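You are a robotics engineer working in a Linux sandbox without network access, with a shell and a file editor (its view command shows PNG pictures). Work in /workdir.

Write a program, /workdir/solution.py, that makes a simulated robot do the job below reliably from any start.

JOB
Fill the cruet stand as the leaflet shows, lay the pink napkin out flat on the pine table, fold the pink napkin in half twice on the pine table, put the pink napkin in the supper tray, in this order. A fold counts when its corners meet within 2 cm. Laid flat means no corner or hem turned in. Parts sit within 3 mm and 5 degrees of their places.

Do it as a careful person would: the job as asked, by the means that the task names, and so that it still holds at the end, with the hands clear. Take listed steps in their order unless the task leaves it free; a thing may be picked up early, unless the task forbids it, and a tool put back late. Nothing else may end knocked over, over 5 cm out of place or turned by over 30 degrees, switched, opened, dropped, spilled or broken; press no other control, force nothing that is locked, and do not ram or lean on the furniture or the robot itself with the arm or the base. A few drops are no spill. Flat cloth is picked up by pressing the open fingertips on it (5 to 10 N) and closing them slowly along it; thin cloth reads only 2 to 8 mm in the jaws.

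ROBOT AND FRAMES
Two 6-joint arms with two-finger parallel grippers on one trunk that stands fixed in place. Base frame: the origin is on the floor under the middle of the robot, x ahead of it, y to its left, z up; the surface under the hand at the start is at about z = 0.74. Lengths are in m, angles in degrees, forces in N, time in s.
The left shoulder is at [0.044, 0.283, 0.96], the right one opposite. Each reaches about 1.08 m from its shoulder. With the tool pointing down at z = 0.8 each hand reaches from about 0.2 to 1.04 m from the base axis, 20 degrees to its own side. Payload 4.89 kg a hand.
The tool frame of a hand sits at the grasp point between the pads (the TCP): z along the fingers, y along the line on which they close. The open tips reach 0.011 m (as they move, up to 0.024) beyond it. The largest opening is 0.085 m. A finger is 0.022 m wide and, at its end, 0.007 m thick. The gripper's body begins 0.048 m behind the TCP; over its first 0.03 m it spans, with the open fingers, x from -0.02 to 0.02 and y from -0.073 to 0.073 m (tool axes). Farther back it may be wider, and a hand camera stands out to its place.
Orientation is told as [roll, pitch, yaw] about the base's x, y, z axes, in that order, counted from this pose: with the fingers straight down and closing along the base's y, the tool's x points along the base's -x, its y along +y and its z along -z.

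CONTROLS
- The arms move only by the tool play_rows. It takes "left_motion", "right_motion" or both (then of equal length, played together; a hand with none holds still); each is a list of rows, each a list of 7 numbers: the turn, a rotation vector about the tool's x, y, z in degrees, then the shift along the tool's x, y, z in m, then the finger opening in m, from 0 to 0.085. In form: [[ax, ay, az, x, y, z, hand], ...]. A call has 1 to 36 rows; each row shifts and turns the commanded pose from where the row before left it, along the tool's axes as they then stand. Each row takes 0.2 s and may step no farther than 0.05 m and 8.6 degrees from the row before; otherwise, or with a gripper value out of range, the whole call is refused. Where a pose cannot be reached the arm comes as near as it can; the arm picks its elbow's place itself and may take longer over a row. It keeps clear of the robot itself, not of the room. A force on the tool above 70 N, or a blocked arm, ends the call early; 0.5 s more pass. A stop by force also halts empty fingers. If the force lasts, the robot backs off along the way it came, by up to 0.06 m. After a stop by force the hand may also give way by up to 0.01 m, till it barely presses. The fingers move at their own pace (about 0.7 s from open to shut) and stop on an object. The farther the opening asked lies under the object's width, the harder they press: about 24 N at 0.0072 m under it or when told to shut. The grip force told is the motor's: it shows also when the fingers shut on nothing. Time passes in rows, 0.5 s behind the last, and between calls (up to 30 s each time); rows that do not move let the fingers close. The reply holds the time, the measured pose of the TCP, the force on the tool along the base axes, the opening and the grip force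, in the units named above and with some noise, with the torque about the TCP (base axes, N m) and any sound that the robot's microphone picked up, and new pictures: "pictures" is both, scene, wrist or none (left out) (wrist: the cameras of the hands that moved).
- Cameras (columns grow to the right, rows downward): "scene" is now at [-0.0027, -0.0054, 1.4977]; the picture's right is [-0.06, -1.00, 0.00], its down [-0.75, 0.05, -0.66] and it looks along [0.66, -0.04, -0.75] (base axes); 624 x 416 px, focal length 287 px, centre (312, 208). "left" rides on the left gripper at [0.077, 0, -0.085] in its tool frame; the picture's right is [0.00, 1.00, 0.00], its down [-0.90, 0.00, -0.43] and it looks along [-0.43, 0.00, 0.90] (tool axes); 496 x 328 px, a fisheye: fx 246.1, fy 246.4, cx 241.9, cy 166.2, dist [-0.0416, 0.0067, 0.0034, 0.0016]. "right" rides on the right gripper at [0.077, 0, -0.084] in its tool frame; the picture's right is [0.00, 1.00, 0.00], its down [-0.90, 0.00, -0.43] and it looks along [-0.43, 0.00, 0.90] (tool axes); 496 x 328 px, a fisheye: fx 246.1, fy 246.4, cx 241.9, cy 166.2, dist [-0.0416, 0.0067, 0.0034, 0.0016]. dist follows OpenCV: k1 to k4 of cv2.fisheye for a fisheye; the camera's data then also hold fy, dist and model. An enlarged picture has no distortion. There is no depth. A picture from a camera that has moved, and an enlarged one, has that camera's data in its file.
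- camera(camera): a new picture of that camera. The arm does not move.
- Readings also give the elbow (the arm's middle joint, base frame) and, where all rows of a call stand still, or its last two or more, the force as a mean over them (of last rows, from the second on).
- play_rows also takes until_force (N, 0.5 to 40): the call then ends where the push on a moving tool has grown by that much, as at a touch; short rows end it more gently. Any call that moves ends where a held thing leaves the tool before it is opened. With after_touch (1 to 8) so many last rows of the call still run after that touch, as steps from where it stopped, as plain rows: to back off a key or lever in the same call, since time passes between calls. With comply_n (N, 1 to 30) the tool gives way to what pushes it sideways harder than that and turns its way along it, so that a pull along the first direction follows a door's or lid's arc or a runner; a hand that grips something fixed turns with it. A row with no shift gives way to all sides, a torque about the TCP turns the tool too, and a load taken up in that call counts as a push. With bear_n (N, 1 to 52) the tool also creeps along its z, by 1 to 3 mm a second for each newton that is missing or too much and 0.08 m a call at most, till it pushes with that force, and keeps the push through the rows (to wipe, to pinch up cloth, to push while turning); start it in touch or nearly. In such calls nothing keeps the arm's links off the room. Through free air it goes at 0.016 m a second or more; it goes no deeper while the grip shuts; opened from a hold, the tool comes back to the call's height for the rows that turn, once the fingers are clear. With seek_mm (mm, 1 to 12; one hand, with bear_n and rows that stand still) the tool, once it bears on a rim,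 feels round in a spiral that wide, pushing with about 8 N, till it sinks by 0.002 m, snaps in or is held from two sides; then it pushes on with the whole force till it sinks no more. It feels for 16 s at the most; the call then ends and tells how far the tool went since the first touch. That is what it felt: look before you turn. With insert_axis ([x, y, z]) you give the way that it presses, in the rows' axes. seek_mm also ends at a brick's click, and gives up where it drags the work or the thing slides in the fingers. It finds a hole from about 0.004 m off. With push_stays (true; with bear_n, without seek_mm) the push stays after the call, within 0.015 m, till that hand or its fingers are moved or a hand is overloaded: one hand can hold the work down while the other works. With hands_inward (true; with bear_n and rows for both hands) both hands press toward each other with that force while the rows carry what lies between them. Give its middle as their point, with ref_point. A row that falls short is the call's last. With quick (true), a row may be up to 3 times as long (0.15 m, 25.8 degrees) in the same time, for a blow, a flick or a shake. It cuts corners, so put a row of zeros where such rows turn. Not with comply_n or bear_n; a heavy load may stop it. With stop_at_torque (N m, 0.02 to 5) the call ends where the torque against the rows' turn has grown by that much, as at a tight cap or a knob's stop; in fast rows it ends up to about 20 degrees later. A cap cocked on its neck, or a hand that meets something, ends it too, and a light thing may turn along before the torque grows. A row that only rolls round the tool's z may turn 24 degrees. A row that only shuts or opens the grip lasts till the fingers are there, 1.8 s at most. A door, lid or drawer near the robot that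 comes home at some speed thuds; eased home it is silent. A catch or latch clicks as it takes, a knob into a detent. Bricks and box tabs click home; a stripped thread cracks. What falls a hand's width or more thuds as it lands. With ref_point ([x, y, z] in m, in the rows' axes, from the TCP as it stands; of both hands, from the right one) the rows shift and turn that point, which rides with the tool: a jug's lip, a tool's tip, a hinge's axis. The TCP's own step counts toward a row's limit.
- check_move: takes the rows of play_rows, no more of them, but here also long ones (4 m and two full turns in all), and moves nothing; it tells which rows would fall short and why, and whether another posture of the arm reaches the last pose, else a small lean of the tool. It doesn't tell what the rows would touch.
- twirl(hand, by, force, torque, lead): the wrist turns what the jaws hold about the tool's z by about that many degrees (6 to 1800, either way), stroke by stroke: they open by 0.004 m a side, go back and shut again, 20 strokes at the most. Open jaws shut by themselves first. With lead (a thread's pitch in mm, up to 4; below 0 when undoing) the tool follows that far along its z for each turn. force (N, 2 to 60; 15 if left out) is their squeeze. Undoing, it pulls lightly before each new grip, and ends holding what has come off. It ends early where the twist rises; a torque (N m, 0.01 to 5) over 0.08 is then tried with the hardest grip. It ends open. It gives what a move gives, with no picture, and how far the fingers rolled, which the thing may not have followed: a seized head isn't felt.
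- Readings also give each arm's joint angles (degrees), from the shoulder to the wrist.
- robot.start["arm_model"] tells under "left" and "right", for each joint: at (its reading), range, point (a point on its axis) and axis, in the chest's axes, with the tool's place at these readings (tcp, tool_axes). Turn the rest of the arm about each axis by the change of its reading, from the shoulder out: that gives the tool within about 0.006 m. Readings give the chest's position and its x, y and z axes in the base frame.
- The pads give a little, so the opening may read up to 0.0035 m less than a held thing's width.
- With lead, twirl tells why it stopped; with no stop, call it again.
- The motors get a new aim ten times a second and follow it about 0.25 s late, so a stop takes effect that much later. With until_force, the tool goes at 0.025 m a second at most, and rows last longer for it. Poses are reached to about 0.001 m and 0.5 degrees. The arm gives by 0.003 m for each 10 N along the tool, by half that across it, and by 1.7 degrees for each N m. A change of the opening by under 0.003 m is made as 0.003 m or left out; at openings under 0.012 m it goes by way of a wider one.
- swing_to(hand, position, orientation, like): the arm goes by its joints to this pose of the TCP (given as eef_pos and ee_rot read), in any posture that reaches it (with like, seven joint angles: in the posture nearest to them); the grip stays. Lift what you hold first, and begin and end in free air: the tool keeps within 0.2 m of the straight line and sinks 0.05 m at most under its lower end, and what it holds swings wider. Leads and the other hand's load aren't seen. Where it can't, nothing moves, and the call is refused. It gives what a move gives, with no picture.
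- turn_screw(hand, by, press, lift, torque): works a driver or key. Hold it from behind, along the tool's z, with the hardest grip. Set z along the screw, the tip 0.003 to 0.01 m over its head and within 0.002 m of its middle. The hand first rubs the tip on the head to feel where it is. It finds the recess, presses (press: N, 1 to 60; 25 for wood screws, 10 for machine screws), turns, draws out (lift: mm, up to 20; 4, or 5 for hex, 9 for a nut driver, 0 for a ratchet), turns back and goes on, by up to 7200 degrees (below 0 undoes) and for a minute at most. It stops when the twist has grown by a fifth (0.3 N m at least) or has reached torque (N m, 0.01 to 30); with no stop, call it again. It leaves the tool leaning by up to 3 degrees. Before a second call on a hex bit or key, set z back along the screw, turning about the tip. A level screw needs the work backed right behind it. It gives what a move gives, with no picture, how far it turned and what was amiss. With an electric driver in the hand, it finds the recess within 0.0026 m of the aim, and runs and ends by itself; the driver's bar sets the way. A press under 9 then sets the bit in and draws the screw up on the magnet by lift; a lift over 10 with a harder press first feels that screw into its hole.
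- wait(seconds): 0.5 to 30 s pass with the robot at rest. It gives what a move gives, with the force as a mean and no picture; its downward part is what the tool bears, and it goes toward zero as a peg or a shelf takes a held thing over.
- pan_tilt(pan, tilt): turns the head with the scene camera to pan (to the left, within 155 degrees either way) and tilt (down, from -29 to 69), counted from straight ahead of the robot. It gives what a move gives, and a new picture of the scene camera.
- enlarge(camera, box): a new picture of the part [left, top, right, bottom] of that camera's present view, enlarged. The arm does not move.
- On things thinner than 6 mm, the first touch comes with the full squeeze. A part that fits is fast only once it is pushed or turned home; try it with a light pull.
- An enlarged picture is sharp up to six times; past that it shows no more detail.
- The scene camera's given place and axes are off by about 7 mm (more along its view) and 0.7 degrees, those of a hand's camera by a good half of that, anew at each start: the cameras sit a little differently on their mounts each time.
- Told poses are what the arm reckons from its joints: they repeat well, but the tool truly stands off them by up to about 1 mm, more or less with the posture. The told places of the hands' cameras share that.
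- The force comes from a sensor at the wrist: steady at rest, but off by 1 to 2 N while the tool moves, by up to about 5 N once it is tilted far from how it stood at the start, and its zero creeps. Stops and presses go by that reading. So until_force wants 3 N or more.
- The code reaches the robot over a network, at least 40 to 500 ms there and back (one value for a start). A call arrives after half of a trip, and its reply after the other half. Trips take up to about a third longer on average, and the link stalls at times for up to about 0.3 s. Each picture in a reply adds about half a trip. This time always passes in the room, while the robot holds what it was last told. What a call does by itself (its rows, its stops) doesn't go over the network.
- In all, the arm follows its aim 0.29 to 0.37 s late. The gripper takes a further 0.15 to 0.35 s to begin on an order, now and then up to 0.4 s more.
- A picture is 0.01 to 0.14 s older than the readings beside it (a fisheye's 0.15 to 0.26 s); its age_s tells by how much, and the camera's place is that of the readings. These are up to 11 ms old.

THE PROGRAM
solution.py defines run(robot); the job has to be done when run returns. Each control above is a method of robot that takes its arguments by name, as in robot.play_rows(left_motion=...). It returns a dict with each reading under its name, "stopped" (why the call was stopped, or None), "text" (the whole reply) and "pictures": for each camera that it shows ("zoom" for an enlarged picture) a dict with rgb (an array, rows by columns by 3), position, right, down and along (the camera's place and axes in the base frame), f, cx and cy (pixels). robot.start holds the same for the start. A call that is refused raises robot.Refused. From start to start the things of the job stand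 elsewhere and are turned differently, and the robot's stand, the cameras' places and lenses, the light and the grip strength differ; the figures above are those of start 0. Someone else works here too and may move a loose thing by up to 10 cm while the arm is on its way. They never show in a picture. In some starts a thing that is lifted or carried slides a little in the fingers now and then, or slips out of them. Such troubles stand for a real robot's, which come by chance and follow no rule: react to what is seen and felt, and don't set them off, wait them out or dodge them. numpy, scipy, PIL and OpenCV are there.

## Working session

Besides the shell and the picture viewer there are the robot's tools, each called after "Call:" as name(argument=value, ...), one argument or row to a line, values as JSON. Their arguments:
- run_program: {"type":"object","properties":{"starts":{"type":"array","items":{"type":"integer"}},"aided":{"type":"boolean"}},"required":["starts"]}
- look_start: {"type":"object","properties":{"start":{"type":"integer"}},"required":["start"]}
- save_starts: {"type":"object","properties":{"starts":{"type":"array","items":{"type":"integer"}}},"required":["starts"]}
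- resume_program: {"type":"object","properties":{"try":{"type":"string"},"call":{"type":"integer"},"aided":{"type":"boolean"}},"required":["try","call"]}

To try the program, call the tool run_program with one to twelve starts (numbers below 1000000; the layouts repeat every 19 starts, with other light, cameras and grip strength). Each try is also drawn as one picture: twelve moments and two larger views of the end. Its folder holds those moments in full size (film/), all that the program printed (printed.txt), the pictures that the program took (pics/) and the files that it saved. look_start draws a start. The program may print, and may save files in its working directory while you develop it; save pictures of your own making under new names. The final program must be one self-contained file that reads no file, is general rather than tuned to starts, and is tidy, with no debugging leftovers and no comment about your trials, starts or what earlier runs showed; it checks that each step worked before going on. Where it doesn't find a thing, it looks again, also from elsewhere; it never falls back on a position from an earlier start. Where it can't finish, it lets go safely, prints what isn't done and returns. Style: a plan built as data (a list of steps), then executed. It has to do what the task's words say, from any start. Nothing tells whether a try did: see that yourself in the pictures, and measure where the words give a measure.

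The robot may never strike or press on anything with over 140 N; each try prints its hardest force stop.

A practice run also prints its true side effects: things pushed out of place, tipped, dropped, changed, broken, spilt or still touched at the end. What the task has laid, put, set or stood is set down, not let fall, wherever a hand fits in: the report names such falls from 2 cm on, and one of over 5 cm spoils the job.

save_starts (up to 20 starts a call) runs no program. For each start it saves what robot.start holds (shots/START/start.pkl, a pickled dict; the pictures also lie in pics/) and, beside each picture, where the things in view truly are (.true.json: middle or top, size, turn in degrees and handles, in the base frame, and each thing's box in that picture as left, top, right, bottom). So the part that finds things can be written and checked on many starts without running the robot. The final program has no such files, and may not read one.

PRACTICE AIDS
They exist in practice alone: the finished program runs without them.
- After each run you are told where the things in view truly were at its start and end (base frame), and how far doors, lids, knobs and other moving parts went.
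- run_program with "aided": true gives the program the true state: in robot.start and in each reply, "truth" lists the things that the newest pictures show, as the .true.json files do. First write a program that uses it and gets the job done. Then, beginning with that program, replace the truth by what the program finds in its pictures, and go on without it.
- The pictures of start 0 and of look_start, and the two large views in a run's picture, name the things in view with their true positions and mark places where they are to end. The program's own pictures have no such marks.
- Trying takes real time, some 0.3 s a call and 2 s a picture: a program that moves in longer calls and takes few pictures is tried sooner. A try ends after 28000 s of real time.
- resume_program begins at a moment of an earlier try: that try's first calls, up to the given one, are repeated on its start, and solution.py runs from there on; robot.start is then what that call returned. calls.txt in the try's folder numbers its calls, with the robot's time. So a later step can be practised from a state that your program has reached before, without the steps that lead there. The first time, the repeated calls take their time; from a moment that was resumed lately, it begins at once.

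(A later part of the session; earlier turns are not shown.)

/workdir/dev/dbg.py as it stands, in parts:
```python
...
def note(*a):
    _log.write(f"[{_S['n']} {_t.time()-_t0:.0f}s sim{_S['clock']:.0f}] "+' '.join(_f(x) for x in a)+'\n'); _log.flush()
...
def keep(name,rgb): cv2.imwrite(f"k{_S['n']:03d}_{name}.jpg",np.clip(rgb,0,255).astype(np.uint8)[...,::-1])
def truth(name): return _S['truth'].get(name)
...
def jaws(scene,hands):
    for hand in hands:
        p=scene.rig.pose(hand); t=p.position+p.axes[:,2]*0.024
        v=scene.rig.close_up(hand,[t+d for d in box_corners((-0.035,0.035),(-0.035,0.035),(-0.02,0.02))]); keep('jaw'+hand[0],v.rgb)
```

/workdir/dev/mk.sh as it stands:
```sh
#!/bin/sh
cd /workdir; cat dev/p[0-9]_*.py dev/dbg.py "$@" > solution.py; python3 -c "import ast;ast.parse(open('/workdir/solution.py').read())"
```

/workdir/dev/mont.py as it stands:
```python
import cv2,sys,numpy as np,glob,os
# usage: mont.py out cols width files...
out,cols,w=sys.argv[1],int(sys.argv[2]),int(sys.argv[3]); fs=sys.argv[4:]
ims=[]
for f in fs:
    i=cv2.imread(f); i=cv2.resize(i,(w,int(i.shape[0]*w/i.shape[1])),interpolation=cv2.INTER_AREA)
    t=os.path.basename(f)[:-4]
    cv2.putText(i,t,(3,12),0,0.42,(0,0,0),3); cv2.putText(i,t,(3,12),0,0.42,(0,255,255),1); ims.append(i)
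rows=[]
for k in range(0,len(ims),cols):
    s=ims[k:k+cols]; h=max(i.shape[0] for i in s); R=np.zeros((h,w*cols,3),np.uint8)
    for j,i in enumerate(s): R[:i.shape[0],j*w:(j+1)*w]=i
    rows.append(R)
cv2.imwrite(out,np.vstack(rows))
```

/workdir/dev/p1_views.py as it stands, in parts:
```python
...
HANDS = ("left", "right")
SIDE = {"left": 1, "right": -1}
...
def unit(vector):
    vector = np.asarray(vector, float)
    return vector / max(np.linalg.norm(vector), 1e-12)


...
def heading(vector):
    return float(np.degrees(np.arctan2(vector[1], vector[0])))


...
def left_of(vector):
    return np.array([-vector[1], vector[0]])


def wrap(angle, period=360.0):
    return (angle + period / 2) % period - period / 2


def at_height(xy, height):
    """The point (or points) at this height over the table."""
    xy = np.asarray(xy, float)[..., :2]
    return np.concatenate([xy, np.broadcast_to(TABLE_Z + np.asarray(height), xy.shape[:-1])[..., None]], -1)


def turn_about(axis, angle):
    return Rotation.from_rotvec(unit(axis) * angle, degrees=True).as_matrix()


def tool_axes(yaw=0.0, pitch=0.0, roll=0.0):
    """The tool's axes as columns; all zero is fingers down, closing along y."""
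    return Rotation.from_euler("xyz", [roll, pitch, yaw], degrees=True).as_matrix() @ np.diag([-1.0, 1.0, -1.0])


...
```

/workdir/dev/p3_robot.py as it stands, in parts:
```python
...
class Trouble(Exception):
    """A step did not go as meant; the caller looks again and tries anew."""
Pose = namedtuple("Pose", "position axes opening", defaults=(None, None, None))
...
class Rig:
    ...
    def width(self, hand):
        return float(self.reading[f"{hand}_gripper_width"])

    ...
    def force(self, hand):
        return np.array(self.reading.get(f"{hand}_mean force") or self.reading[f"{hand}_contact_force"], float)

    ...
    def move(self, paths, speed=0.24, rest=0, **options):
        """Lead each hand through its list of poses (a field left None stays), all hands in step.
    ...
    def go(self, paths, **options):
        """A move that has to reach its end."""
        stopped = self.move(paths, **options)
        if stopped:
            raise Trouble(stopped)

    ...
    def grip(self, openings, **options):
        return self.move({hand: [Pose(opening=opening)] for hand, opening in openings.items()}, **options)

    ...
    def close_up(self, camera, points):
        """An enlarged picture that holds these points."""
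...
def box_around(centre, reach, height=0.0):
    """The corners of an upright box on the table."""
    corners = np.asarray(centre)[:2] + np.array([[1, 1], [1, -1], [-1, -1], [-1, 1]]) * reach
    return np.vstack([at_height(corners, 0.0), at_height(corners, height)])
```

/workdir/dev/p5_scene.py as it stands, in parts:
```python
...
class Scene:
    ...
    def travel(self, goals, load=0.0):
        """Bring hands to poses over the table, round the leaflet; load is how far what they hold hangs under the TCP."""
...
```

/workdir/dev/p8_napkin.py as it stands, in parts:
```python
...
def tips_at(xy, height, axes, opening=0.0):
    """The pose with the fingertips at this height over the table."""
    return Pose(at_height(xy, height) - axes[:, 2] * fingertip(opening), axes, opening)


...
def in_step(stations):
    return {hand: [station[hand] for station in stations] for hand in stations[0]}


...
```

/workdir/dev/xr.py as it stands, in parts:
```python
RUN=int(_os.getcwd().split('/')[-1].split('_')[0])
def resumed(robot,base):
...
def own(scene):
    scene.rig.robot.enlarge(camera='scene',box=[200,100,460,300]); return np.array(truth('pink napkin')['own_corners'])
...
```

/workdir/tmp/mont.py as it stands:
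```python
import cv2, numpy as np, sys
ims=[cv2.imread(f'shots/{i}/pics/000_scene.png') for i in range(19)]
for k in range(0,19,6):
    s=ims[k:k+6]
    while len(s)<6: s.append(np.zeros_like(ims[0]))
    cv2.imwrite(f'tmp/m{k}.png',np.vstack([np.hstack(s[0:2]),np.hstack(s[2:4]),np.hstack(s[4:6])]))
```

```bash
cd /workdir && cat dev/p5_scene.py dev/dbg.py dev/xr.py dev/x4.py dev/x5.py
```

```text
# ---------------------------------------------------------------- the hand among the things

def box_corners(x, y, z):
    return np.array(list(itertools.product(x, y, z)), float)


def hand_boxes(opening):
    """Fingers, gripper, camera and wrist as boxes in the tool's frame: ranges of x, y and z."""
    tip, gap = fingertip(opening), opening / 2
    fingers = [((-half, half), (side * gap, side * (gap + thick)), reach) for side in (-1, 1)
               for half, thick, reach in ((0.011, 0.0075, (tip - 0.038, tip)), (0.014, 0.03, (-0.045, tip - 0.036)))]
    span = 0.056 + 0.2 * opening
    return fingers + [((-0.02, 0.02), (-span, span), (-0.078, -0.045)), ((-0.04, 0.04), (-0.063, 0.063), (-0.15, -0.078)),
                      ((0.04, 0.1), (-0.022, 0.022), (-0.12, -0.068)), ((-0.05, 0.05), (-0.05, 0.05), (-0.3, -0.15))]


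def hand_solids(pose, oversize):
    boxes = [box_corners(*box) for box in hand_boxes(pose.opening)]
    return [pose.position + (box + oversize * np.sign(box - box.mean(0))) @ pose.axes.T for box in boxes]


def finger_solids(pose):
    """What of the hand its own camera sees."""
    return hand_solids(pose, 0.0015)[:5]


def hand_points(pose):
    """Points on the hand's underside."""
    points = [box_corners(np.linspace(*x, int(abs(x[1] - x[0]) / 0.012) + 2), np.linspace(*y, int(abs(y[1] - y[0]) / 0.012) + 2), z[1:])
              for x, y, z in hand_boxes(pose.opening)]
    return pose.position + np.vstack(points) @ pose.axes.T


def room_left(points, posts):
    """The least gap between the points and upright posts, each (x, y, radius, top over the table)."""
    posts = posts[np.all((posts[:, :2] > points[:, :2].min(0) - 0.1) & (posts[:, :2] < points[:, :2].max(0) + 0.1), 1)]
    aside = np.linalg.norm(points[:, None, :2] - posts[:, :2], axis=-1) - posts[:, 2]
    return float(np.min(np.maximum(aside, points[:, 2:] - TABLE_Z - posts[:, 3]), initial=0.06))


def posts_at(places, radius, top):
    places = np.reshape(places, (-1, 2))
    return np.column_stack([places, np.full(len(places), radius), np.full(len(places), top)])


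def yaw_of(axes):
    return heading(left_of(-axes[:2, 1]))


class Scene:
    """What is known of the table and the things on it."""

    def __init__(self, rig):
        self.rig = rig
        self.table = self.grid = self.wood = self.sight = None
        self.leaflet = self.tray = self.stand = None
        self.loose = {}
        self.seated = []
        self.cloth = np.empty((0, 2))

    def foot_in(self, stand, name):
        return at_height(hole_of(stand, name), PARTS[name].seat)

    def contents(self, stand):
        """What stands up from the stand, as solids."""
        handle = [at_height(stand.to_base(box_corners(u, (HANDLE_ROW - 0.004, HANDLE_ROW + 0.004), [0])[:, :2].repeat(2, 0)), np.tile(h, 4))
                  for u, h in (((-0.035, -0.027), (STAND_TOP, HANDLE_TOP)), ((0.027, 0.035), (STAND_TOP, HANDLE_TOP)),
                               ((-0.033, 0.033), (HANDLE_TOP - 0.012, HANDLE_TOP + 0.002)))]
        return handle + [solid for name in self.seated for solid in part_solids(PARTS[name].shape, self.foot_in(stand, name))]

    def posts(self, without=(), cloth=True):
        """All that stands on the table, as posts."""
        posts = [posts_at(self.cloth if cloth else [], 0.008, 0.04)]
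        feet = {name: at_height(xy, 0.0) for name, xy in self.loose.items()}
        if self.stand:
            feet.update({name: self.foot_in(self.stand, name) for name in self.seated})
            block = box_corners(np.linspace(-0.115, 0.115, 17), (-0.026, 0.0, 0.026), [0])[:, :2]
            handle = np.linspace([-HANDLE_HALF, HANDLE_ROW], [HANDLE_HALF, HANDLE_ROW], 11)
            posts += [posts_at(self.stand.to_base(block), 0.011, STAND_TOP), posts_at(self.stand.to_base(handle), 0.0035, HANDLE_TOP)]
        for name, foot in feet.items():
            if name not in without:
                posts += [posts_at(foot[:2], radius, foot[2] - TABLE_Z + height) for radius, height in PARTS[name].shape.profile[1:]]
        if self.tray:
            corners = self.tray.corners(TRAY_HALF - 0.005)
            posts += [posts_at(np.linspace(a, b, 24), 0.007, TRAY_RIM) for a, b in zip(corners, np.roll(corners, 1, 0))]
        if self.leaflet:
            for top in np.linspace(0.03, LEAFLET_TOP, 7):
                row = np.linspace([-LEAFLET_HALF, LEAFLET_LEAN * top], [LEAFLET_HALF, LEAFLET_LEAN * top], 22)
                posts.append(posts_at(self.leaflet.to_base(row), 0.012, top))
            posts.append(posts_at(self.leaflet.to_base(box_corners((-0.17, 0.0, 0.17), (0.14, 0.18), [0])[:, :2]), 0.05, LEAFLET_TOP))
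        return np.vstack(posts)

    def is_open_table(self, xy, margin=0.0):
        """Which places lie on the table's top and not behind the leaflet, as the scene camera sees it."""
        inside = np.all(np.abs(self.table.to_local(xy)) < TABLE_HALF - margin, -1)
        if self.leaflet:
            camera = self.leaflet.to_local(self.rig.camera_now("scene").position)
            local = self.leaflet.to_local(xy)
            crossing = camera[0] + (local[..., 0] - camera[0]) * -camera[1] / np.maximum(local[..., 1] - camera[1], 1e-3)
            inside &= ~((local[..., 1] > -0.005 - margin) & (np.abs(crossing) < LEAFLET_HALF + 0.02 + margin))
        return inside

    def travel(self, goals, load=0.0):
        """Bring hands to poses over the table, round the leaflet; load is how far what they hold hangs under the TCP."""
        posts = self.posts()
        paths = {}
        for hand, goal in goals.items():
            start = self.rig.aim[hand]
            goal = Pose(*(old if new is None else new for old, new in zip(start, goal)))
            halfway = turn_about([0, 0, 1], (yaw_of(goal.axes) - yaw_of(start.axes)) / 2) @ start.axes
            top = max(start.position[2], goal.position[2])

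            def route(back):
                ends = [np.append(pose.position[:2], top) for pose in (start, goal)]
                ends = [end if reach_to_spare(hand, end, pose.axes) > 0.003 else pose.position for end, pose in zip(ends, (start, goal))]
                middle = np.append((ends[0] + ends[1])[:2] / 2 - [back, 0.0], top)
                return [Pose(ends[0], start.axes, start.opening), Pose(middle, halfway, goal.opening),
                        Pose(ends[1], goal.axes, goal.opening), goal]

            def room(path):
                between = [a._replace(position=a.position + part * (b.position - a.position), axes=(a, b)[part > 0.5].axes)
                           for a, b in zip(path[:2], path[1:3]) for part in (0.2, 0.4, 0.6, 0.8, 1.0)][:-1]
                return min(room_left(np.vstack([hand_points(pose), pose.position - [0, 0, load]]), posts) for pose in between)

            paths[hand] = max((route(back) for back in (0.0, 0.08, 0.16, 0.3)), key=lambda path: min(room(path), 0.015))
        self.rig.go(paths)

    def park(self, hands=HANDS):
        """Take the hands out of the scene camera's view of the table."""
        places = {hand: np.array([0.4, 0.54 * SIDE[hand], 1.1]) for hand in hands}
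        away = [hand for hand in hands if distance(self.rig.pose(hand).position, places[hand]) > 0.02]
        if away:
            self.rig.go({hand: [Pose(np.append(self.rig.aim[hand].position[:2], max(self.rig.aim[hand].position[2], TABLE_Z + 0.16)))] for hand in away})
            self.travel({hand: Pose(places[hand], tool_axes()) for hand in away})

    def find_table(self):
        self.park()
        for pan, tilt in ((None, None), (0, 46), (0, 35), (20, 46), (-20, 46)):
            if pan is not None:
                self.rig.turn_head(pan, tilt)
            view = self.rig.picture("scene")
            self.table = find_table(view)
            if self.table and view.shows(at_height(self.table.corners(TABLE_HALF), 0.0), 8).all():
                break
        if not self.table:
            raise Trouble("the pine table is not in sight")
        corners = self.table.corners(TABLE_HALF)
        self.grid = Grid(corners.min(0), corners.max(0), 0.004)

    def calibrate(self):
        """Learn how the cameras sit on their mounts, from pictures of the table's grain out of many poses."""
        rig, pictures = self.rig, {hand: [] for hand in HANDS}
        for yaw, height, ahead in ((0, 0.28, -0.14), (70, 0.21, -0.11), (0, 0.16, -0.09), (-70, 0.21, -0.17)):
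            self.travel({hand: Pose(at_height(self.table.to_base([ahead, 0.05 + 0.27 * SIDE[hand]]), height),
                                    tool_axes(yaw, 10), WIDE_OPEN) for hand in HANDS})
            rig.wait(0.5)
            for hand in HANDS:
                pictures[hand].append((hand, rig.picture(hand).picture))
        self.park()
        overhead = [("scene", view.picture) for view in self.scene_views()]
        corners = self.table.corners(TABLE_HALF - 0.01)
        grid = Grid(corners.min(0), corners.max(0), 0.002)
        for hand in HANDS:
            rig.errors, _ = align_on_grain(pictures[hand], rig.errors, [hand], grid)
        rig.errors, agreement = align_on_grain(pictures["left"] + pictures["right"] + overhead, rig.errors, [*HANDS, "scene"], grid)
        if agreement < 0.8:
            raise Trouble("the cameras' pictures of the table do not agree")

    def scene_views(self):
        return [self.rig.close_up("scene", box_around(self.table.to_base([0.0, across]), (TABLE_HALF[0], 0.24), 0.05))
                for across in (0.42, 0.0, -0.42)]

    def look_over(self):
        """Find all things anew with the scene camera."""
        self.park()
        views = self.scene_views()
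        self.wood = wood_colour(log_colours(views[1].from_above(self.grid)[0]))
        self.take_in(Sight(views))

    def take_in(self, sight):
        self.sight = sight
        self.leaflet = find_leaflet(sight, self.grid) or self.leaflet
        allowed = self.is_open_table(self.grid.xy)
        self.tray = find_tray(sight, self.grid)
        self.stand = find_stand(sight, self.grid, allowed, self.contents)
        places = Grid(self.grid.low, self.grid.xy[-1, -1], 0.002).xy.reshape(-1, 2)
        places = places[self.is_open_table(places)]
        found = {name: find_part(sight, name, places) for name in PARTS if name not in self.seated}
        self.loose = {name: xy for name, xy in found.items() if xy is not None}
        cloth = cloth_mask(sight, self.grid, 0.015, allowed)
        self.cloth = np.empty((0, 2)) if cloth is None else self.grid.xy[::3, ::3][cloth[::3, ::3]]
        for xy in self.loose.values():
            self.cloth = self.cloth[np.linalg.norm(self.cloth - xy, axis=1) > 0.03]


def survey(scene):
    scene.find_table()
    scene.calibrate()
    scene.look_over()


# ======== dev only
import time as _t, json as _j, pickle as _p, traceback as _tb
_log=open('log.txt','w'); _t0=_t.time(); _S={'clock':0,'n':0,'truth':{}}
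np.set_printoptions(precision=4,suppress=True,linewidth=200)
def _f(x): return f'{x:.4g}' if isinstance(x,float) else str(x)
def note(*a):
    _log.write(f"[{_S['n']} {_t.time()-_t0:.0f}s sim{_S['clock']:.0f}] "+' '.join(_f(x) for x in a)+'\n'); _log.flush()
_print=print
def print(*a): note('PRINT',*a); _print(*a)
def keep(name,rgb): cv2.imwrite(f"k{_S['n']:03d}_{name}.jpg",np.clip(rgb,0,255).astype(np.uint8)[...,::-1])
def truth(name): return _S['truth'].get(name)
def _take(r):
    t=r.get('truth')
    if t:
        for x in (t['things'] if isinstance(t,dict) else t): _S['truth'].setdefault(x['name'],{}).update(x)
class _Spy:
    def __init__(s,r): s._r=r; s.start=r.start; s.Refused=r.Refused; s._c=open('moves.txt','w'); _take(r.start); _j.dump(r.start.get('truth'),open('truth.json','w'))
    def __getattr__(s,k):
        def call(**kw):
            r=getattr(s._r,k)(**kw); _S['n']+=1; _S['clock']=r.get('clock',_S['clock']); _take(r)
            hs=[h for h in HANDS if h+'_motion' in kw or k=='wait']
            s._c.write(f"{_S['n']} t{_S['clock']} {k} "+' '.join(f'{a}={len(b) if a.endswith("motion") else b}' for a,b in kw.items())+' '+' '.join(f"{h[0].upper()} {r[h+'_eef_pos']} {r[h+'_ee_rot']} F{r[h+'_contact_force']} w{r[h+'_gripper_width']} g{r[h+'_grip_force']}" for h in hs)+f" {r.get('stopped') or ''}\n"); s._c.flush()
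            if k=='play_rows' and 'last_text' not in _S: _S['last_text']=1; s._c.write(r['text']+'\n'+str(list(r))+'\n')
            if r.get('stopped') or 'sound' in r.get('text','').lower(): note('  stop',r.get('stopped'),[l for l in r['text'].split('\n') if 'sound' in l.lower()])
            return r
        return call
_run=run
_init=Scene.__init__
def _init2(s,rig): _init(s,rig); _S['scene']=s
Scene.__init__=_init2
def run(robot):
    try: _run(_Spy(robot))
    except Exception: note('CRASH',_tb.format_exc()); _print('CRASH')
    s=_S['scene']; _p.dump(dict(errors=s.rig.errors,table=tuple(s.table),wood=s.wood),open('state.pkl','wb')); note('END')
import os as _os
START=int(_os.getcwd().split('start')[-1]) if 'start' in _os.getcwd() else -1
note('cwd',_os.getcwd())
def show_cloth(view,c):
    n=truth('pink napkin') or {}
    im=np.ascontiguousarray(view.from_above(c.grid,0.002)[0]); px=lambda p:tuple(np.round(c.grid.pixels(p)).astype(int))
    for p in c.outline[::6]: cv2.circle(im,px(p),0,(0,0,255),-1)
    for k in c.corners: cv2.line(im,px(k.tip),px(k.tip+0.012*k.inward),(0,120,0),1)
    for p in n.get('own_corners',[]): cv2.circle(im,px(np.array(p)),4,(255,0,0),1)
    im=np.ascontiguousarray(im[::-1,::-1]); H,W=im.shape[:2]
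    for k in c.corners: x,y=px(k.tip-0.018*k.inward); cv2.putText(im,f'{k.merit:.2f}',(W-x-15,H-y+4),0,0.45,(0,0,0),1,cv2.LINE_AA)
    keep('cloth',im); note('CLOTH area',c.area/0.09,'open',n.get('lies_open'),'top',n.get('top_z'),n.get('own_corners'))
def snapshot(scene,xy,h,hands=False):
    scene.rig.close_up('scene',box_around(xy,0.2,h))
    if hands:
        for hand in HANDS: scene.rig.picture(hand)
def jaws(scene,hands):
    for hand in hands:
        p=scene.rig.pose(hand); t=p.position+p.axes[:,2]*0.024
        v=scene.rig.close_up(hand,[t+d for d in box_corners((-0.035,0.035),(-0.035,0.035),(-0.02,0.02))]); keep('jaw'+hand[0],v.rgb)
RUN=int(_os.getcwd().split('/')[-1].split('_')[0])
def resumed(robot,base):
    rig=Rig.__new__(Rig); rig.robot=robot; rig.reading=robot.start
    st=_p.load(open(f'/workdir/runs/{base}/state.pkl','rb')); rig.errors=st['errors']
    robot.start=dict(_p.load(open('/workdir/shots/%d/start.pkl'%(START%19),'rb')))
    rig.wait(0.5); robot.start.update({k:v for k,v in rig.reading.items() if k!='pictures'})
    robot.start['pictures']={c:robot.camera(camera=c)['pictures'][c] for c in ('scene','left','right')}
    rig.aim={h:rig.pose(h) for h in HANDS}; rig.lens=dict(robot.start['pictures'])
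    scene=Scene(rig); scene.table=Frame(*st['table']); scene.wood=st['wood']
    c=scene.table.corners(TABLE_HALF); scene.grid=Grid(c.min(0),c.max(0),0.004)
    return scene
def own(scene):
    scene.rig.robot.enlarge(camera='scene',box=[200,100,460,300]); return np.array(truth('pink napkin')['own_corners'])
def scoop(scene,hand,edge,inward,opening,beyond,tilt,bias,force=7,steps=5,flip=None):
    """edge: point on the hem; bias 1 = inner finger stays, 0 symmetric, -1 outer stays"""
    rig=scene.rig
    yaw=min(wrap(heading(inward)+np.array([90,-90])),key=abs)
    axes=turn_about([*left_of(inward),0],-tilt)@tool_axes(yaw)
    mid=edge+inward*(opening/2*np.cos(np.radians(tilt))-beyond)
    pose=tips_at(mid,0.012+(opening/2+0.007)*abs(np.sin(np.radians(tilt))),axes,opening)
    rig.go({hand:[pose._replace(position=pose.position+[0,0,0.1]),pose]},speed=0.2)
    rig.move({hand:[Pose()]*4},bear_n=force)
    p0=rig.pose(hand).position; t0=_S['clock']; y=axes[:,1]*np.sign(axes[:2,1]@inward)
    os_=list(np.linspace(opening,0,steps+1)[1:])
    rig.move({hand:[Pose(p0+y*(bias*(opening-o)/2+0.0003*(i+1)),None,o) for i,o in enumerate(os_)]},rest=3,bear_n=force)
    note('scoop',dict(opening=opening,beyond=beyond,tilt=tilt,bias=bias),'z',p0[2],rig.pose(hand).position[2],'w',rig.width(hand),'g',rig.squeeze(hand),'t',_S['clock']-t0)
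    return axes
rng=np.random.default_rng(START)
def do_pinch(scene,spec,force=7,steps=4,near=False):
    """spec: hand -> dict(xy, inward, opening, tilt, bias, turn)"""
    rig=scene.rig; poses={}; ys={}
    for h,s in spec.items():
        flat=pinch_pose(scene,h,s['xy'],s['inward'],s['opening'],s.get('turn',0))
        axes=turn_about([*left_of(s['inward']),0],-s['tilt'])@flat.axes
        poses[h]=tips_at(s['xy'],0.007,axes,s['opening']); ys[h]=axes[:,1]*np.sign(axes[:2,1]@s['inward']); s['axes']=flat.axes
    if near: rig.go({h:[p._replace(position=p.position+[0,0,0.03]),p] for h,p in poses.items()},speed=0.15)
    else:
        scene.travel({h:p._replace(position=p.position+[0,0,0.06]) for h,p in poses.items()}); rig.go({h:[p] for h,p in poses.items()},speed=0.12)
    t0=_S['clock']
    rig.move({h:[Pose()]*4 for h in poses},bear_n=force)
    for h,s in spec.items(): s['m']=float(np.array(rig.reading[h+'_moment'])[:2]@left_of(s['inward'])); s['f']=float(rig.force(h)[2]); s['z']=rig.pose(h).position[2]-fingertip(s['opening'])
    p0={h:rig.aim[h].position for h in poses}
    rig.move({h:[Pose()]+[Pose(p0[h]+p.axes[:,0]*0.0002*(i+1)+ys[h]*spec[h]['bias']*(p.opening-o)/2,None,o) for i,o in enumerate(np.linspace(p.opening,0.007,steps+1)[1:])] for h,p in poses.items()},rest=1,bear_n=force)
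    rig.grip({h:0.0 for h in poses})
    for _ in range(2):
        if not rig.move({h:[Pose(at_height(rig.aim[h].position,0.045))] for h in poses},speed=0.06): break
    for h,s in spec.items(): s['w']=rig.width(h); s['g']=rig.squeeze(h); s['t']=_S['clock']-t0
    return [h for h in poses if rig.width(h)>=0.0012]
def grab(scene,idx,outwards,opening,margin,inwards=None,**_):
    held={}
    for k in range(4):
        c=own(scene); spec={}
        for h,i in idx.items():
            if h in held: continue
            inw=unit((c.mean(0)-c[i])[:2]) if inwards is None else inwards[h]; o=opening+0.006*k
            spec[h]=dict(xy=c[i,:2]+(margin+0.002*k+o/2)*inw,inward=inw,opening=o,tilt=2,bias=0.5,turn=wrap(heading(outwards[h])-heading(-inw)))
        for h in do_pinch(scene,spec): held[h]=Pinch(spec[h]['axes'],-spec[h]['inward'])
        note('  grab',k,[(s['w'],round(s['m'],2)) for s in spec.values()])
        if len(held)==len(idx): return held
        scene.rig.grip({h:0.04 for h in idx if h not in held})
    raise Trouble('no pinch')
def lay(scene,held,bed,way,h=0.02,mode='air',span0=0.24,**_):
    rig=scene.rig
    axes={hand:turned(held[hand],diagonal(bed,way,hand)) for hand in HANDS}
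    tips={hand:tips_of(rig,hand) for hand in HANDS}
    span=min(distance(*tips.values()),span0)
    start,end=-way*(NAPKIN/2+0.035),way*(NAPKIN/2-0.02)
    lean=20 if way<0 else 0
    rig.go(in_step([pair_at(bed,axes,span,0,0.2),pair_at(bed,axes,span,0,HANG_HEIGHT)]),speed=0.2)
    stopped=rig.move(in_step([pair_at(bed,axes,0.30,0,HANG_HEIGHT)]),speed=0.01,until_force=3)
    span=distance(*(tips_of(rig,hand) for hand in HANDS)); note('  taut',span,bool(stopped)); span-=0.006
    rig.go(in_step([pair_at(bed,axes,span,0,HANG_HEIGHT),pair_at(bed,axes,span,start,HANG_HEIGHT,lean)]),speed=0.15,rest=3)
    rig.go(in_step([pair_at(bed,axes,span,start+way*0.005,0.29,lean),pair_at(bed,axes,span,end-way*0.04,0.03),pair_at(bed,axes,span,end,h)]),speed=0.14)
    if mode=='spread':
        rig.go({hand:[Pose(rig.aim[hand].position-[0,0,h-0.003]-np.append(diagonal(bed,way,hand),0)*0.008)] for hand in HANDS},speed=0.05)
        p={hand:rig.aim[hand].position for hand in HANDS}
        rig.move({hand:[Pose()]*3+[Pose(p[hand]+np.append(diagonal(bed,way,hand),0)*o*0.7,None,o) for o in (0.008,0.016,0.024,0.032)] for hand in HANDS},rest=2,bear_n=4)
    else: rig.grip({hand:0.05 for hand in HANDS})
    rig.go({hand:[Pose(rig.aim[hand].position+[0,0,0.06])] for hand in HANDS},speed=0.1)
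def report(scene,tag):
    clear_view(scene,scene.bed); c=own(scene); n=truth('pink napkin')
    note('RES',tag,'open',n['lies_open'],'top',n['top_z'],'sides',np.linalg.norm(c-np.roll(c,1,0),axis=1).round(3),'z',c[:,2]); look_at_napkin(scene,scene.bed.centre,0.2); return c
def _run(robot):
    scene=Scene(Rig(robot)); rig=scene.rig; survey(scene)
    bed,_=choose_bed(scene); scene.bed=bed
    cloth=look_at_napkin(scene,scene.cloth.mean(0),0.18); c=own(scene)
    first=min(cloth.corners,key=lambda k:distance(k.tip,c[3,:2]))
    outwards={hand:diagonal(bed,-1,hand) for hand in HANDS}
    held=grab(scene,{'left':3},outwards,0.03,0.004,{'left':first.inward})
    goal=c[2,:2]+0.235*unit(unit(c[3,:2]-c[2,:2])+[0.3,1.0])
    rig.go({'left':[tips_at(goal,0.03,turned(held['left'],outwards['left']))]},speed=0.1)
    cloth=look_at_napkin(scene,cloth.centre,0.2); c=own(scene); second=min(cloth.corners,key=lambda k:distance(k.tip,c[2,:2]))
    held.update(grab(scene,{'right':2},outwards,0.036,0.006,{'right':second.inward}))
    lay(scene,held,bed,-1,span0=0.22); c=report(scene,'heap')
    def pair(c,way): return {h:int(np.argmin(np.linalg.norm(c[:,:2]-bed.to_base([0.17*way,0.17*SIDE[h]]),axis=1))) for h in HANDS}
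    def good(c): return np.linalg.norm(c-np.roll(c,1,0),axis=1).min()>0.275 and min(distance(c[0],c[2]),distance(c[1],c[3]))>0.40
    way=1; out=open('trials.jsonl','w')
    while _t.time()-_t0<1500:
        if not good(c):
            way=max((1,-1),key=lambda w:distance(*c[list(pair(c,w).values())]))
            held=grab(scene,pair(c,way),{h:diagonal(bed,way,h) for h in HANDS},0.026,0.004)
            lay(scene,held,bed,way,span0=0.25); c=report(scene,'pass'); continue
        way=-way
        for k in range(5):
            idx=pair(c,way); spec={}; force=float(rng.choice([5,8,12])); steps=int(rng.choice([2,4,8]))
            for h,i in idx.items():
                inw=unit((c.mean(0)-c[i])[:2]); o=float(rng.choice([0.02,0.025,0.03])); m=float(rng.choice([0.002,0.005,0.008]))
                spec[h]=dict(xy=c[i,:2]+(m+o/2)*inw,inward=inw,opening=o,margin=m,tilt=float(rng.choice([0,1.5,3])),bias=float(rng.choice([-0.5,0,1])),force=force,steps=steps,z0=c[i,2],hand=h,way=way,k=k)
            do_pinch(scene,spec,force,steps,near=k>0)
            c1=own(scene)
            rig.move({h:[Pose(at_height(c[idx[h],:2]+(0.018*spec[h]['inward']),0.045))] for h in HANDS},speed=0.06)
            rig.grip({h:0.045 for h in HANDS}); rig.move({h:[Pose(rig.aim[h].position+[0,0,0.02])] for h in HANDS},rest=1)
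            c2=own(scene)
            for h,i in idx.items():
                s=spec[h]; s['lift']=c1[i,2]-0.74; s['moved']=float((c1[i,:2]-c[i,:2])@s['inward']); s['diag0']=distance(c[i],c[(i+2)%4]); s['diag1']=distance(c2[i],c2[(i+2)%4]); s['z2']=c2[i,2]
                out.write(_j.dumps({a:b for a,b in s.items() if a not in('xy','inward','axes')})+'\n'); out.flush()
            c=c2
            if not good(c): break
        rig.go({h:[Pose(at_height(rig.aim[h].position,0.1))] for h in HANDS})
def _run(robot):
    scene=resumed(robot,'015_start21'); rig=scene.rig
    def trial(i,j,opening,margin,side,force,pics=False):
        c=own(scene); inw=unit((c[(i+j)%4]-c[i])[:2]); lat=unit((c[(i-j)%4]-c[i])[:2]); hand='left' if c[i,1]>c[:,1].mean() else 'right'
        yaw=min(wrap(heading(inw)+np.array([90,-90])),key=lambda y:abs(y+20*SIDE[hand])); p=tips_at(c[i,:2]+(margin+opening/2)*inw+side*lat,0.006,tool_axes(yaw),opening)
        rig.go({hand:[p._replace(position=p.position+[0,0,0.05]),p]})
        def shot():
            t=rig.pose(hand); t=t.position+t.axes[:,2]*0.024
            if pics: keep(f'c{i}',rig.close_up(hand,[t+d for d in box_corners((-0.03,0.03),(-0.03,0.03),(-0.02,0.01))]).rgb)
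        rig.move({hand:[Pose()]*7+[Pose(p.position+p.axes[:,0]*0.0002*(k+1),None,o) for k,o in enumerate(np.linspace(opening,0.007,5)[1:])]},rest=1,bear_n=force)
        rig.grip({hand:0.0})
        rig.move({hand:[Pose(at_height(rig.aim[hand].position,0.045))]},speed=0.06); w=rig.width(hand); shot()
        rig.grip({hand:0.045}); rig.go({hand:[Pose(at_height(rig.aim[hand].position,0.07))]}); shot()
        rig.go({hand:[Pose(at_height([0.55,0.3*SIDE[hand]],0.15),tool_axes())]})
        c2=own(scene)
        note(i,j,opening,margin,side,force,'w',w,'len',round(1000*distance(c[i],c[(i+j)%4])),round(1000*distance(c2[i],c2[(i+j)%4])),'z',c2[i,2],'top',truth('pink napkin')['top_z'])
    for i in range(4): trial(i,1,0.024,0.004,0.012,8,True)
    for i in range(4): trial(i,-1,0.018,0.004,0.012,8,True)
    for i in range(4): trial(i,1,0.03,0.004,0.008,8,True)
```

View /workdir/start0/pics/000_scene.png

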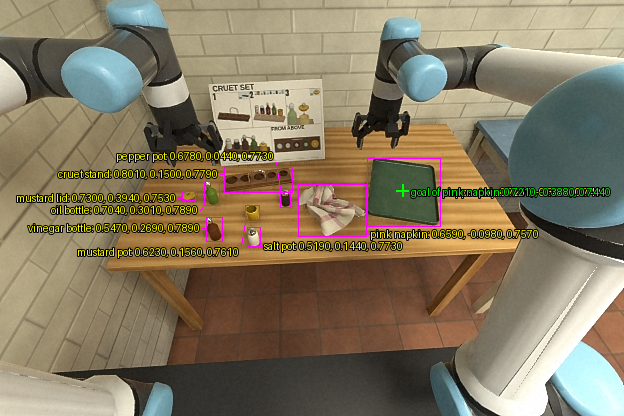

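```bash
cd /workdir && cat > dev/xl2.py <<'EOF'
def nip_pose(hand,xy,closing,opening,lean=None,yaw0=0):
    yaw=min(wrap(heading(closing)+np.array([90,-90])),key=lambda y:abs(wrap(y-yaw0)))
    axes=tool_axes(yaw)
    if lean is not None: axes=lean@axes
    low=0.011*abs(axes[2,0])
    return tips_at(xy,0.007+low,axes,opening)
def press_close(scene,poses,force=8,steps=4,up=0.03,far=True):
    rig=scene.rig
    if far: scene.travel({h:p._replace(position=p.position+[0,0,0.06]) for h,p in poses.items()})
    else: rig.go({h:[p._replace(position=p.position+[0,0,0.03])] for h,p in poses.items()})
    rig.go({h:[p] for h,p in poses.items()},speed=0.12)
    rig.move({h:[Pose()]*7+[Pose(p.position+p.axes[:,0]*0.0002*(k+1),None,o) for k,o in enumerate(np.linspace(p.opening,0.007,steps+1)[1:])] for h,p in poses.items()},rest=1,bear_n=force)
    rig.grip({h:0.0 for h in poses})
    for _ in range(2):
        if not rig.move({h:[Pose(rig.aim[h].position+[0,0,up])] for h in poses},speed=0.06): break
    return {h:rig.width(h) for h in poses}
def shot(scene,tag,xy,r=0.2,h=0.1):
    keep(tag,scene.rig.close_up('scene',box_around(xy,r,h)).rgb)
def mm(v): return np.round(np.asarray(v)*1000).astype(int).tolist()
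def fold_frame(c):
    """indices of far and near corners by hand, and the fold direction"""
    o=np.argsort(-c[:,0]); far=sorted(o[:2],key=lambda i:-c[i,1]); near=sorted(o[2:],key=lambda i:-c[i,1])
    far=dict(zip(HANDS,far)); near=dict(zip(HANDS,near))
    return far,near,unit(sum(c[near[h],:2]-c[far[h],:2] for h in HANDS))
def fold1(scene,opening=0.04,margin=0.006,side=0.008,force=8,lean=45,h=0.025,short=0.0,wide=0.07,apex=0.125,pics=False,pre=0,taut=0.0):
    rig=scene.rig; c=own(scene); far,near,back=fold_frame(c); mid=c[:,:2].mean(0)
    tilt=lambda a:turn_about([*left_of(back),0],a)
    held={}; starts={}
    for k in range(3):
        poses={}; c1=own(scene) if k else c
        for hand in HANDS:
            if hand in held: continue
            along=-SIDE[hand]*left_of(-back); o=opening+0.006*k
            xy=c1[far[hand],:2]+along*(margin+o/2)+back*side
            poses[hand]=nip_pose(hand,xy,along,o,tilt(-pre)); starts[hand]=xy
        w=press_close(scene,poses,force,up=0.015,far=k==0); note('  pinch',k,w)
        held.update({hand:tilt(pre)@poses[hand].axes for hand in poses if w[hand]>=0.0013})
        if len(held)==2: break
        rig.grip({hand:0.05 for hand in HANDS if hand not in held})
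    else: raise Trouble('no pinch')
    if pics: jaws(scene,HANDS)
    ends={hand:starts[hand]+(c[near[hand],:2]-c[far[hand],:2])-back*(side+short)+taut*SIDE[hand]*left_of(-back) for hand in HANDS}
    st=[{hand:tips_at(starts[hand]+part*(ends[hand]-starts[hand]),z,tilt(a)@held[hand]) for hand in HANDS}
        for part,z,a in ((0.22,0.075,lean*0.5-pre*0.5),(0.5,apex,lean),(0.75,0.085,lean),(1.0,h,lean))]
    rig.go(in_step(st[:2]),speed=0.12)
    if pics: shot(scene,'apex',mid)
    rig.go(in_step(st[2:]),speed=0.12,rest=1)
    note('  end',[(rig.width(hand),rig.force(hand)) for hand in HANDS])
    if pics: shot(scene,'end',mid); jaws(scene,HANDS)
    rig.grip({hand:wide for hand in HANDS})
    if pics: jaws(scene,HANDS)
    rig.go({hand:[Pose(rig.aim[hand].position+[0,0,0.06])] for hand in HANDS},speed=0.1)
    rig.go({hand:[Pose(at_height([0.5,mid[1]+0.36*SIDE[hand]],0.2),tool_axes())] for hand in HANDS})
    c2=own(scene); F=np.array([back,left_of(-back)])
    note('FOLD1',*[f"{hand[0]} gap(fwd,left,z) {mm(F@(c2[far[hand],:2]-c2[near[hand],:2]))} {mm(c2[far[hand],2]-c2[near[hand],2])} base moved {mm(F@(c2[near[hand],:2]-c[near[hand],:2]))};" for hand in HANDS],'top',truth('pink napkin')['top_z'])
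    shot(scene,'fold1',mid+back*0.07,0.17,0.02)
    return c2,far,near,back
EOF
cat > dev/x6.py <<'EOF'
def _run(robot):
    scene=resumed(robot,'015_start21'); rig=scene.rig
    note(own(scene))
    V={20:dict(opening=0.04,side=0.008),21:dict(opening=0.046,side=0.003,margin=0.008,h=0.035)}
    fold1(scene,pics=True,**V[RUN])
EOF
sh dev/mk.sh dev/xr.py dev/xl2.py dev/x6.py
```

```text
(no output)
```

Call:
resume_program(
  try="015_start21",
  call=120,
  aided=true,
)

```text
start 21: the program ran to its end; ended at 274 s after 34 calls; force stops 0; side effects: none; picture: runs/020_start21/film.png
truly, at the start (base frame, m): cruet stand middle [0.713, 0.416, 0.779], turned 89.0 degrees; salt pot middle [0.601, 0.253, 0.773], turned -48.0 degrees; pepper pot middle [0.54, 0.557, 0.773], turned -32.0 degrees; vinegar bottle middle [0.464, 0.532, 0.789], turned -45.0 degrees; oil bottle middle [0.41, 0.429, 0.789], turned -55.0 degrees; mustard pot middle [0.421, 0.288, 0.761], turned 2.0 degrees; mustard lid middle [0.604, 0.429, 0.753], turned -136.0 degrees; pink napkin middle [0.521, 0.106, 0.76], its own corners [[0.56, 0.167, 0.741], [0.575, 0.041, 0.743], [0.431, 0.024, 0.741], [0.403, 0.149, 0.741]], 25% lying open; pine table top [0.7, 0.08, 0.74], turned -90.0 degrees; supper tray top [0.682, -0.296, 0.744], turned -73.0 degrees
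truly, at the end (base frame, m): cruet stand middle [0.713, 0.416, 0.779], turned 89.0 degrees; salt pot middle [0.601, 0.253, 0.773], turned -48.0 degrees; pepper pot middle [0.54, 0.557, 0.773], turned -32.0 degrees; vinegar bottle middle [0.464, 0.532, 0.789], turned -45.0 degrees; oil bottle middle [0.41, 0.429, 0.789], turned -55.0 degrees; mustard pot middle [0.42, 0.289, 0.761], turned 2.0 degrees; mustard lid middle [0.604, 0.429, 0.753], turned -136.0 degrees; pink napkin middle [0.523, -0.017, 0.744], its own corners [[0.48, 0.115, 0.751], [0.536, -0.154, 0.743], [0.476, -0.17, 0.745], [0.461, 0.134, 0.741]], 44% lying open; pine table top [0.7, 0.08, 0.74], turned -90.0 degrees; supper tray top [0.682, -0.296, 0.744], turned -73.0 degrees; supper tray middle [0.682, -0.296, 0.749], turned -73.0 degrees
```

Call:
resume_program(
  try="015_start21",
  call=120,
  aided=true,
)

```text
start 21: the program ran to its end; ended at 263 s after 26 calls; force stops 0; side effects: none; picture: runs/021_start21/film.png
truly, at the start (base frame, m): cruet stand middle [0.713, 0.416, 0.779], turned 89.0 degrees; salt pot middle [0.601, 0.253, 0.773], turned -48.0 degrees; pepper pot middle [0.54, 0.557, 0.773], turned -32.0 degrees; vinegar bottle middle [0.464, 0.532, 0.789], turned -45.0 degrees; oil bottle middle [0.41, 0.429, 0.789], turned -55.0 degrees; mustard pot middle [0.421, 0.288, 0.761], turned 2.0 degrees; mustard lid middle [0.604, 0.429, 0.753], turned -136.0 degrees; pink napkin middle [0.521, 0.106, 0.76], its own corners [[0.56, 0.167, 0.741], [0.575, 0.041, 0.743], [0.431, 0.024, 0.741], [0.403, 0.149, 0.741]], 25% lying open; pine table top [0.7, 0.08, 0.74], turned -90.0 degrees; supper tray top [0.682, -0.296, 0.744], turned -73.0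 degrees
truly, at the end (base frame, m): cruet stand middle [0.713, 0.416, 0.779], turned 89.0 degrees; salt pot middle [0.601, 0.253, 0.773], turned -48.0 degrees; pepper pot middle [0.54, 0.557, 0.773], turned -32.0 degrees; vinegar bottle middle [0.464, 0.532, 0.789], turned -45.0 degrees; oil bottle middle [0.41, 0.429, 0.789], turned -55.0 degrees; mustard pot middle [0.42, 0.289, 0.761], turned 2.0 degrees; mustard lid middle [0.604, 0.429, 0.753], turned -136.0 degrees; pink napkin middle [0.514, -0.007, 0.743], its own corners [[0.461, 0.135, 0.747], [0.521, -0.151, 0.746], [0.497, -0.169, 0.741], [0.435, 0.129, 0.744]], 44% lying open; pine table top [0.7, 0.08, 0.74], turned -90.0 degrees; supper tray top [0.682, -0.296, 0.744], turned -73.0 degrees; supper tray middle [0.682, -0.296, 0.749], turned -73.0 degrees
```

```bash
cd /workdir; cat runs/02[01]_start21/log.txt; python3 dev/mont.py /tmp/m.png 5 320 runs/020_start21/k*.jpg runs/021_start21/k*.jpg; ls runs/020_start21
```

```text
[0 0s sim0] cwd /workdir/runs/020_start21
[5 6s sim231] [[ 0.727  0.216  0.741]
 [ 0.804 -0.076  0.741]
 [ 0.51  -0.163  0.746]
 [ 0.438  0.13   0.741]]
[11 72s sim249]   stop stopped in row 2 (left hand): the held thing left the tool; the commanded pose is now the measured one []
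[12 76s sim250]   pinch 0 {'left': 0.0, 'right': 0.0019}
[19 120s sim262]   pinch 1 {'left': 0.0019}
[24 150s sim267]   end [(0.0019, array([-0.6, -3.4,  1.1])), (0.0019, array([ 1.1,  2.8, -3.2]))]
[33 172s sim273] FOLD1 l gap(fwd,left,z) [-13, -24] 10 base moved [-23, -3]; r gap(fwd,left,z) [-62, -2] -2 base moved [35, 3]; top 0.763
[34 172s sim273] END
[0 0s sim0] cwd /workdir/runs/021_start21
[5 6s sim231] [[ 0.727  0.216  0.741]
 [ 0.804 -0.076  0.741]
 [ 0.51  -0.163  0.746]
 [ 0.438  0.13   0.741]]
[11 53s sim249]   pinch 0 {'left': 0.0065, 'right': 0.0019}
[16 78s sim255]   end [(0.0072, array([  3.3, -13.7,   0.3])), (0.0019, array([-1.2, 14.1, -3.2]))]
[25 100s sim263] FOLD1 l gap(fwd,left,z) [-27, -2] 3 base moved [3, 0]; r gap(fwd,left,z) [-28, 10] 5 base moved [14, -2]; top 0.761
[26 100s sim263] END
calls.txt
film
film.png
k020_jawl.jpg
k021_jawr.jpg
k023_apex.jpg
k025_end.jpg
k026_jawl.jpg
k027_jawr.jpg
k029_jawl.jpg
k030_jawr.jpg
k034_fold1.jpg
log.txt
moves.txt
pics
printed.txt
solution.py
state.pkl
truth.json
```

View /tmp/m.png

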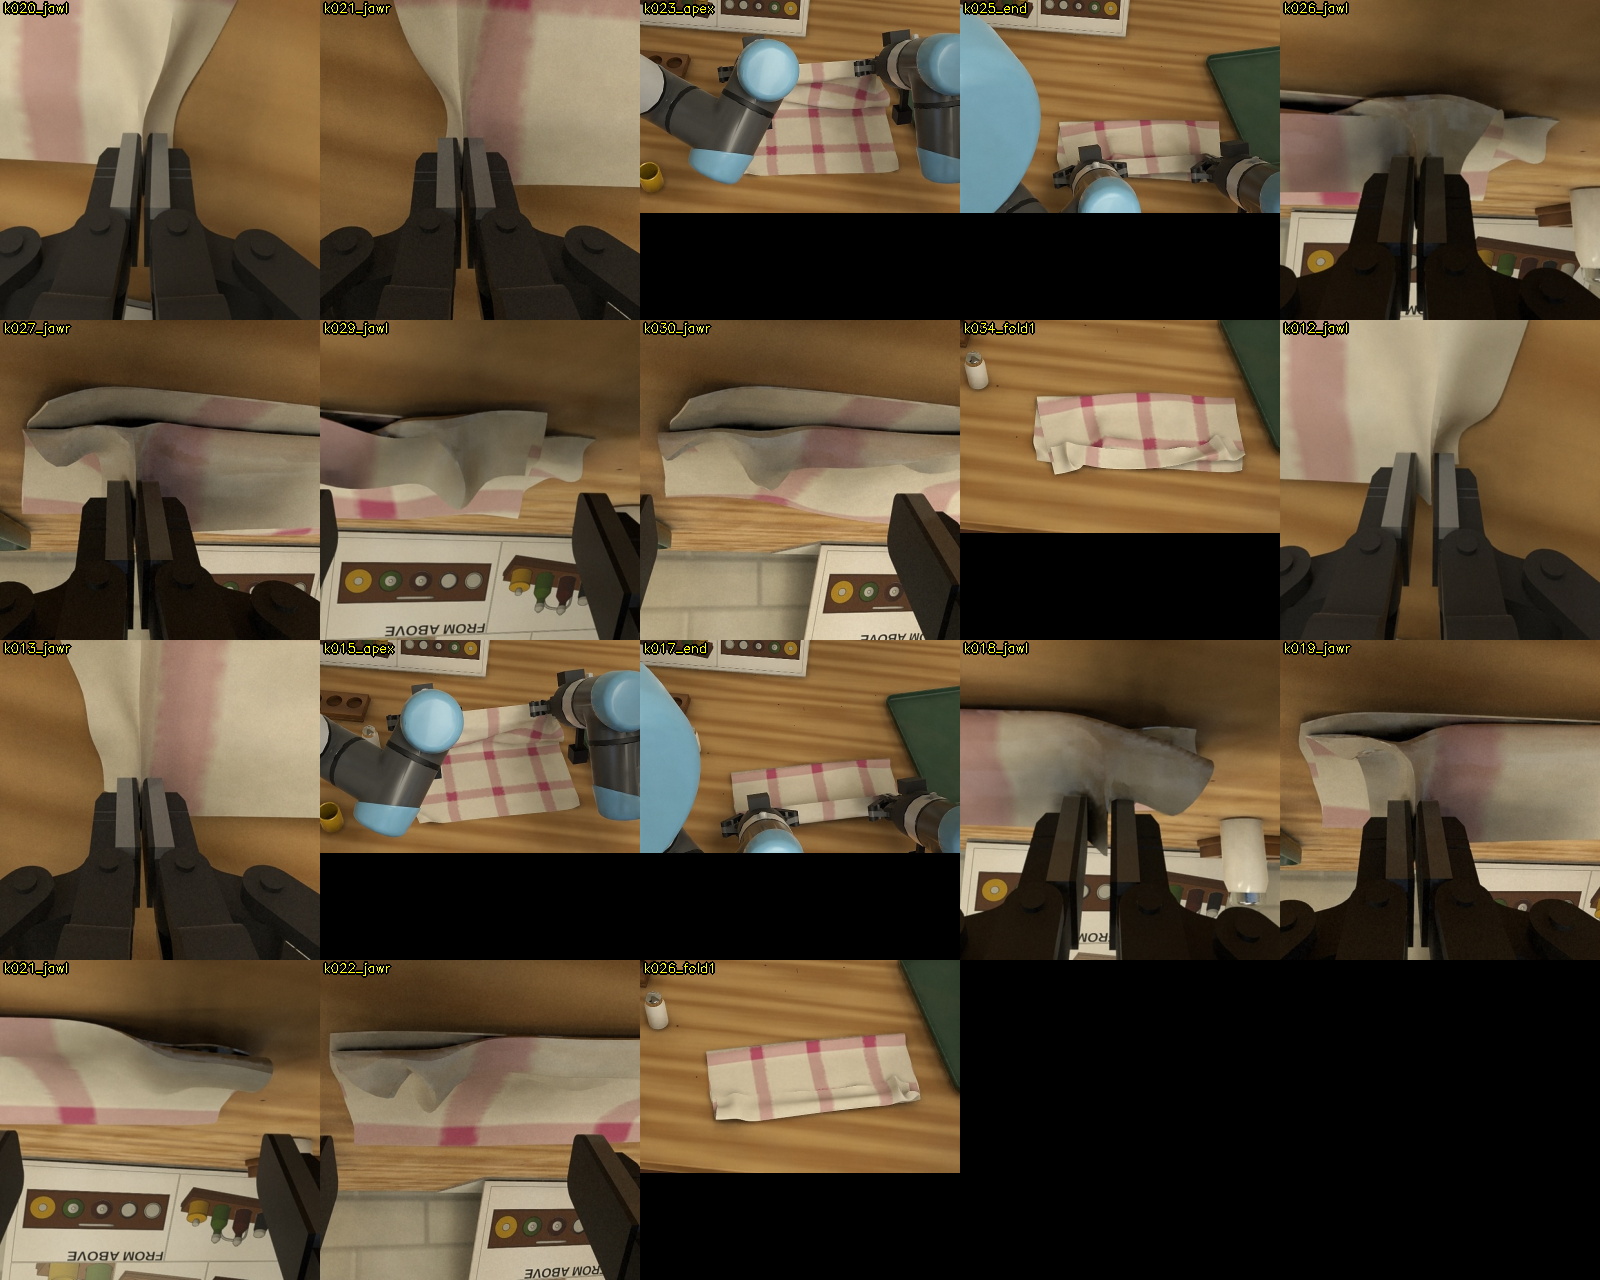

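```bash
cd /workdir && cat >> dev/xl2.py <<'EOF'
def ridge_fold(scene,pts,way,opening=0.07,force=8,apart=0,lean=35,h=0.022,leg=0.15,back=0.07,drag=0.03,stretch=0.002,wide=0.035,pics=False,spin=0,shift=(0,0),steps=6):
    """pts: hand->xy on the fold line; way: lay direction"""
    rig=scene.rig; mid=np.mean(list(pts.values()),0); poses={}; outs={}
    for hand,xy in pts.items():
        out=outs[hand]=unit(xy-mid) if len(pts)>1 else left_of(way)*np.sign(left_of(way)[1]*SIDE[hand]+1e-9)
        poses[hand]=nip_pose(hand,xy,way,opening,turn_about([*left_of(out),0],apart),heading(-out))
    w=press_close(scene,poses,force,steps=steps,up=0.02); note('  pinch',w)
    if pics: jaws(scene,pts)
    free=leg-opening/2
    def at(s,z,a,turn=spin,sh=1):
        R=turn_about([0,0,1],turn); d=R[:2,:2]@way
        return {hand:tips_at(mid+sh*np.array(shift)+R[:2,:2]@(pts[hand]-mid+stretch*outs[hand])+s*d,z,turn_about([*left_of(d),0],a)@R@poses[hand].axes) for hand in pts}
    rig.go(in_step([at(0,free+0.015,0,0,0)]),speed=0.1)
    rig.go(in_step([at(-back,free+0.015,0)]),speed=0.1,rest=2)
    note('  hang',[(rig.width(hand),rig.force(hand)) for hand in pts])
    if pics: shot(scene,'hang',mid)
    rig.go(in_step([at(-back+0.01,free-0.005,5),at(-back+free,h+0.005,lean),at(-back+free+drag,h,lean)]),speed=0.1,rest=1)
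    if pics: shot(scene,'end',mid)
    rig.grip({hand:wide for hand in pts})
    rig.go({hand:[Pose(rig.aim[hand].position-0.06*rig.aim[hand].axes[:,2])] for hand in pts},speed=0.1)
    rig.go({hand:[Pose(rig.aim[hand].position+[0,0,0.08])] for hand in pts})
    scene.travel({hand:Pose(at_height([0.5,mid[1]+0.36*SIDE[hand]],0.2),tool_axes()) for hand in pts})
    c=own(scene); D=np.linalg.norm(c[:,None]-c,axis=-1)
    note('RIDGE gaps 01 02 03 12 13 23',mm(D[np.triu_indices(4,1)]),'top',truth('pink napkin')['top_z'],mm(c-[0,0,0.74]))
    shot(scene,'fold',np.array(truth('pink napkin')['middle'][:2]),0.17,0.02)
    return c
def fold_a(scene,inset=0.014,sign=1,**kw):
    c=own(scene); far,near,back=fold_frame(c)
    pts={hand:(c[far[hand],:2]+c[near[hand],:2])/2 for hand in HANDS}; u=unit(pts['left']-pts['right'])
    pts={hand:pts[hand]-SIDE[hand]*u*inset for hand in HANDS}
    return ridge_fold(scene,pts,sign*left_of(u),**kw)
EOF
cat > dev/x6.py <<'EOF'
def _run(robot):
    scene=resumed(robot,'015_start21'); rig=scene.rig
    V={22:dict(opening=0.07),23:dict(opening=0.05,lean=40,inset=0.02)}
    fold_a(scene,pics=True,**V[RUN])
EOF
sh dev/mk.sh dev/xr.py dev/xl2.py dev/x6.py
```

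```text
(no output)
```

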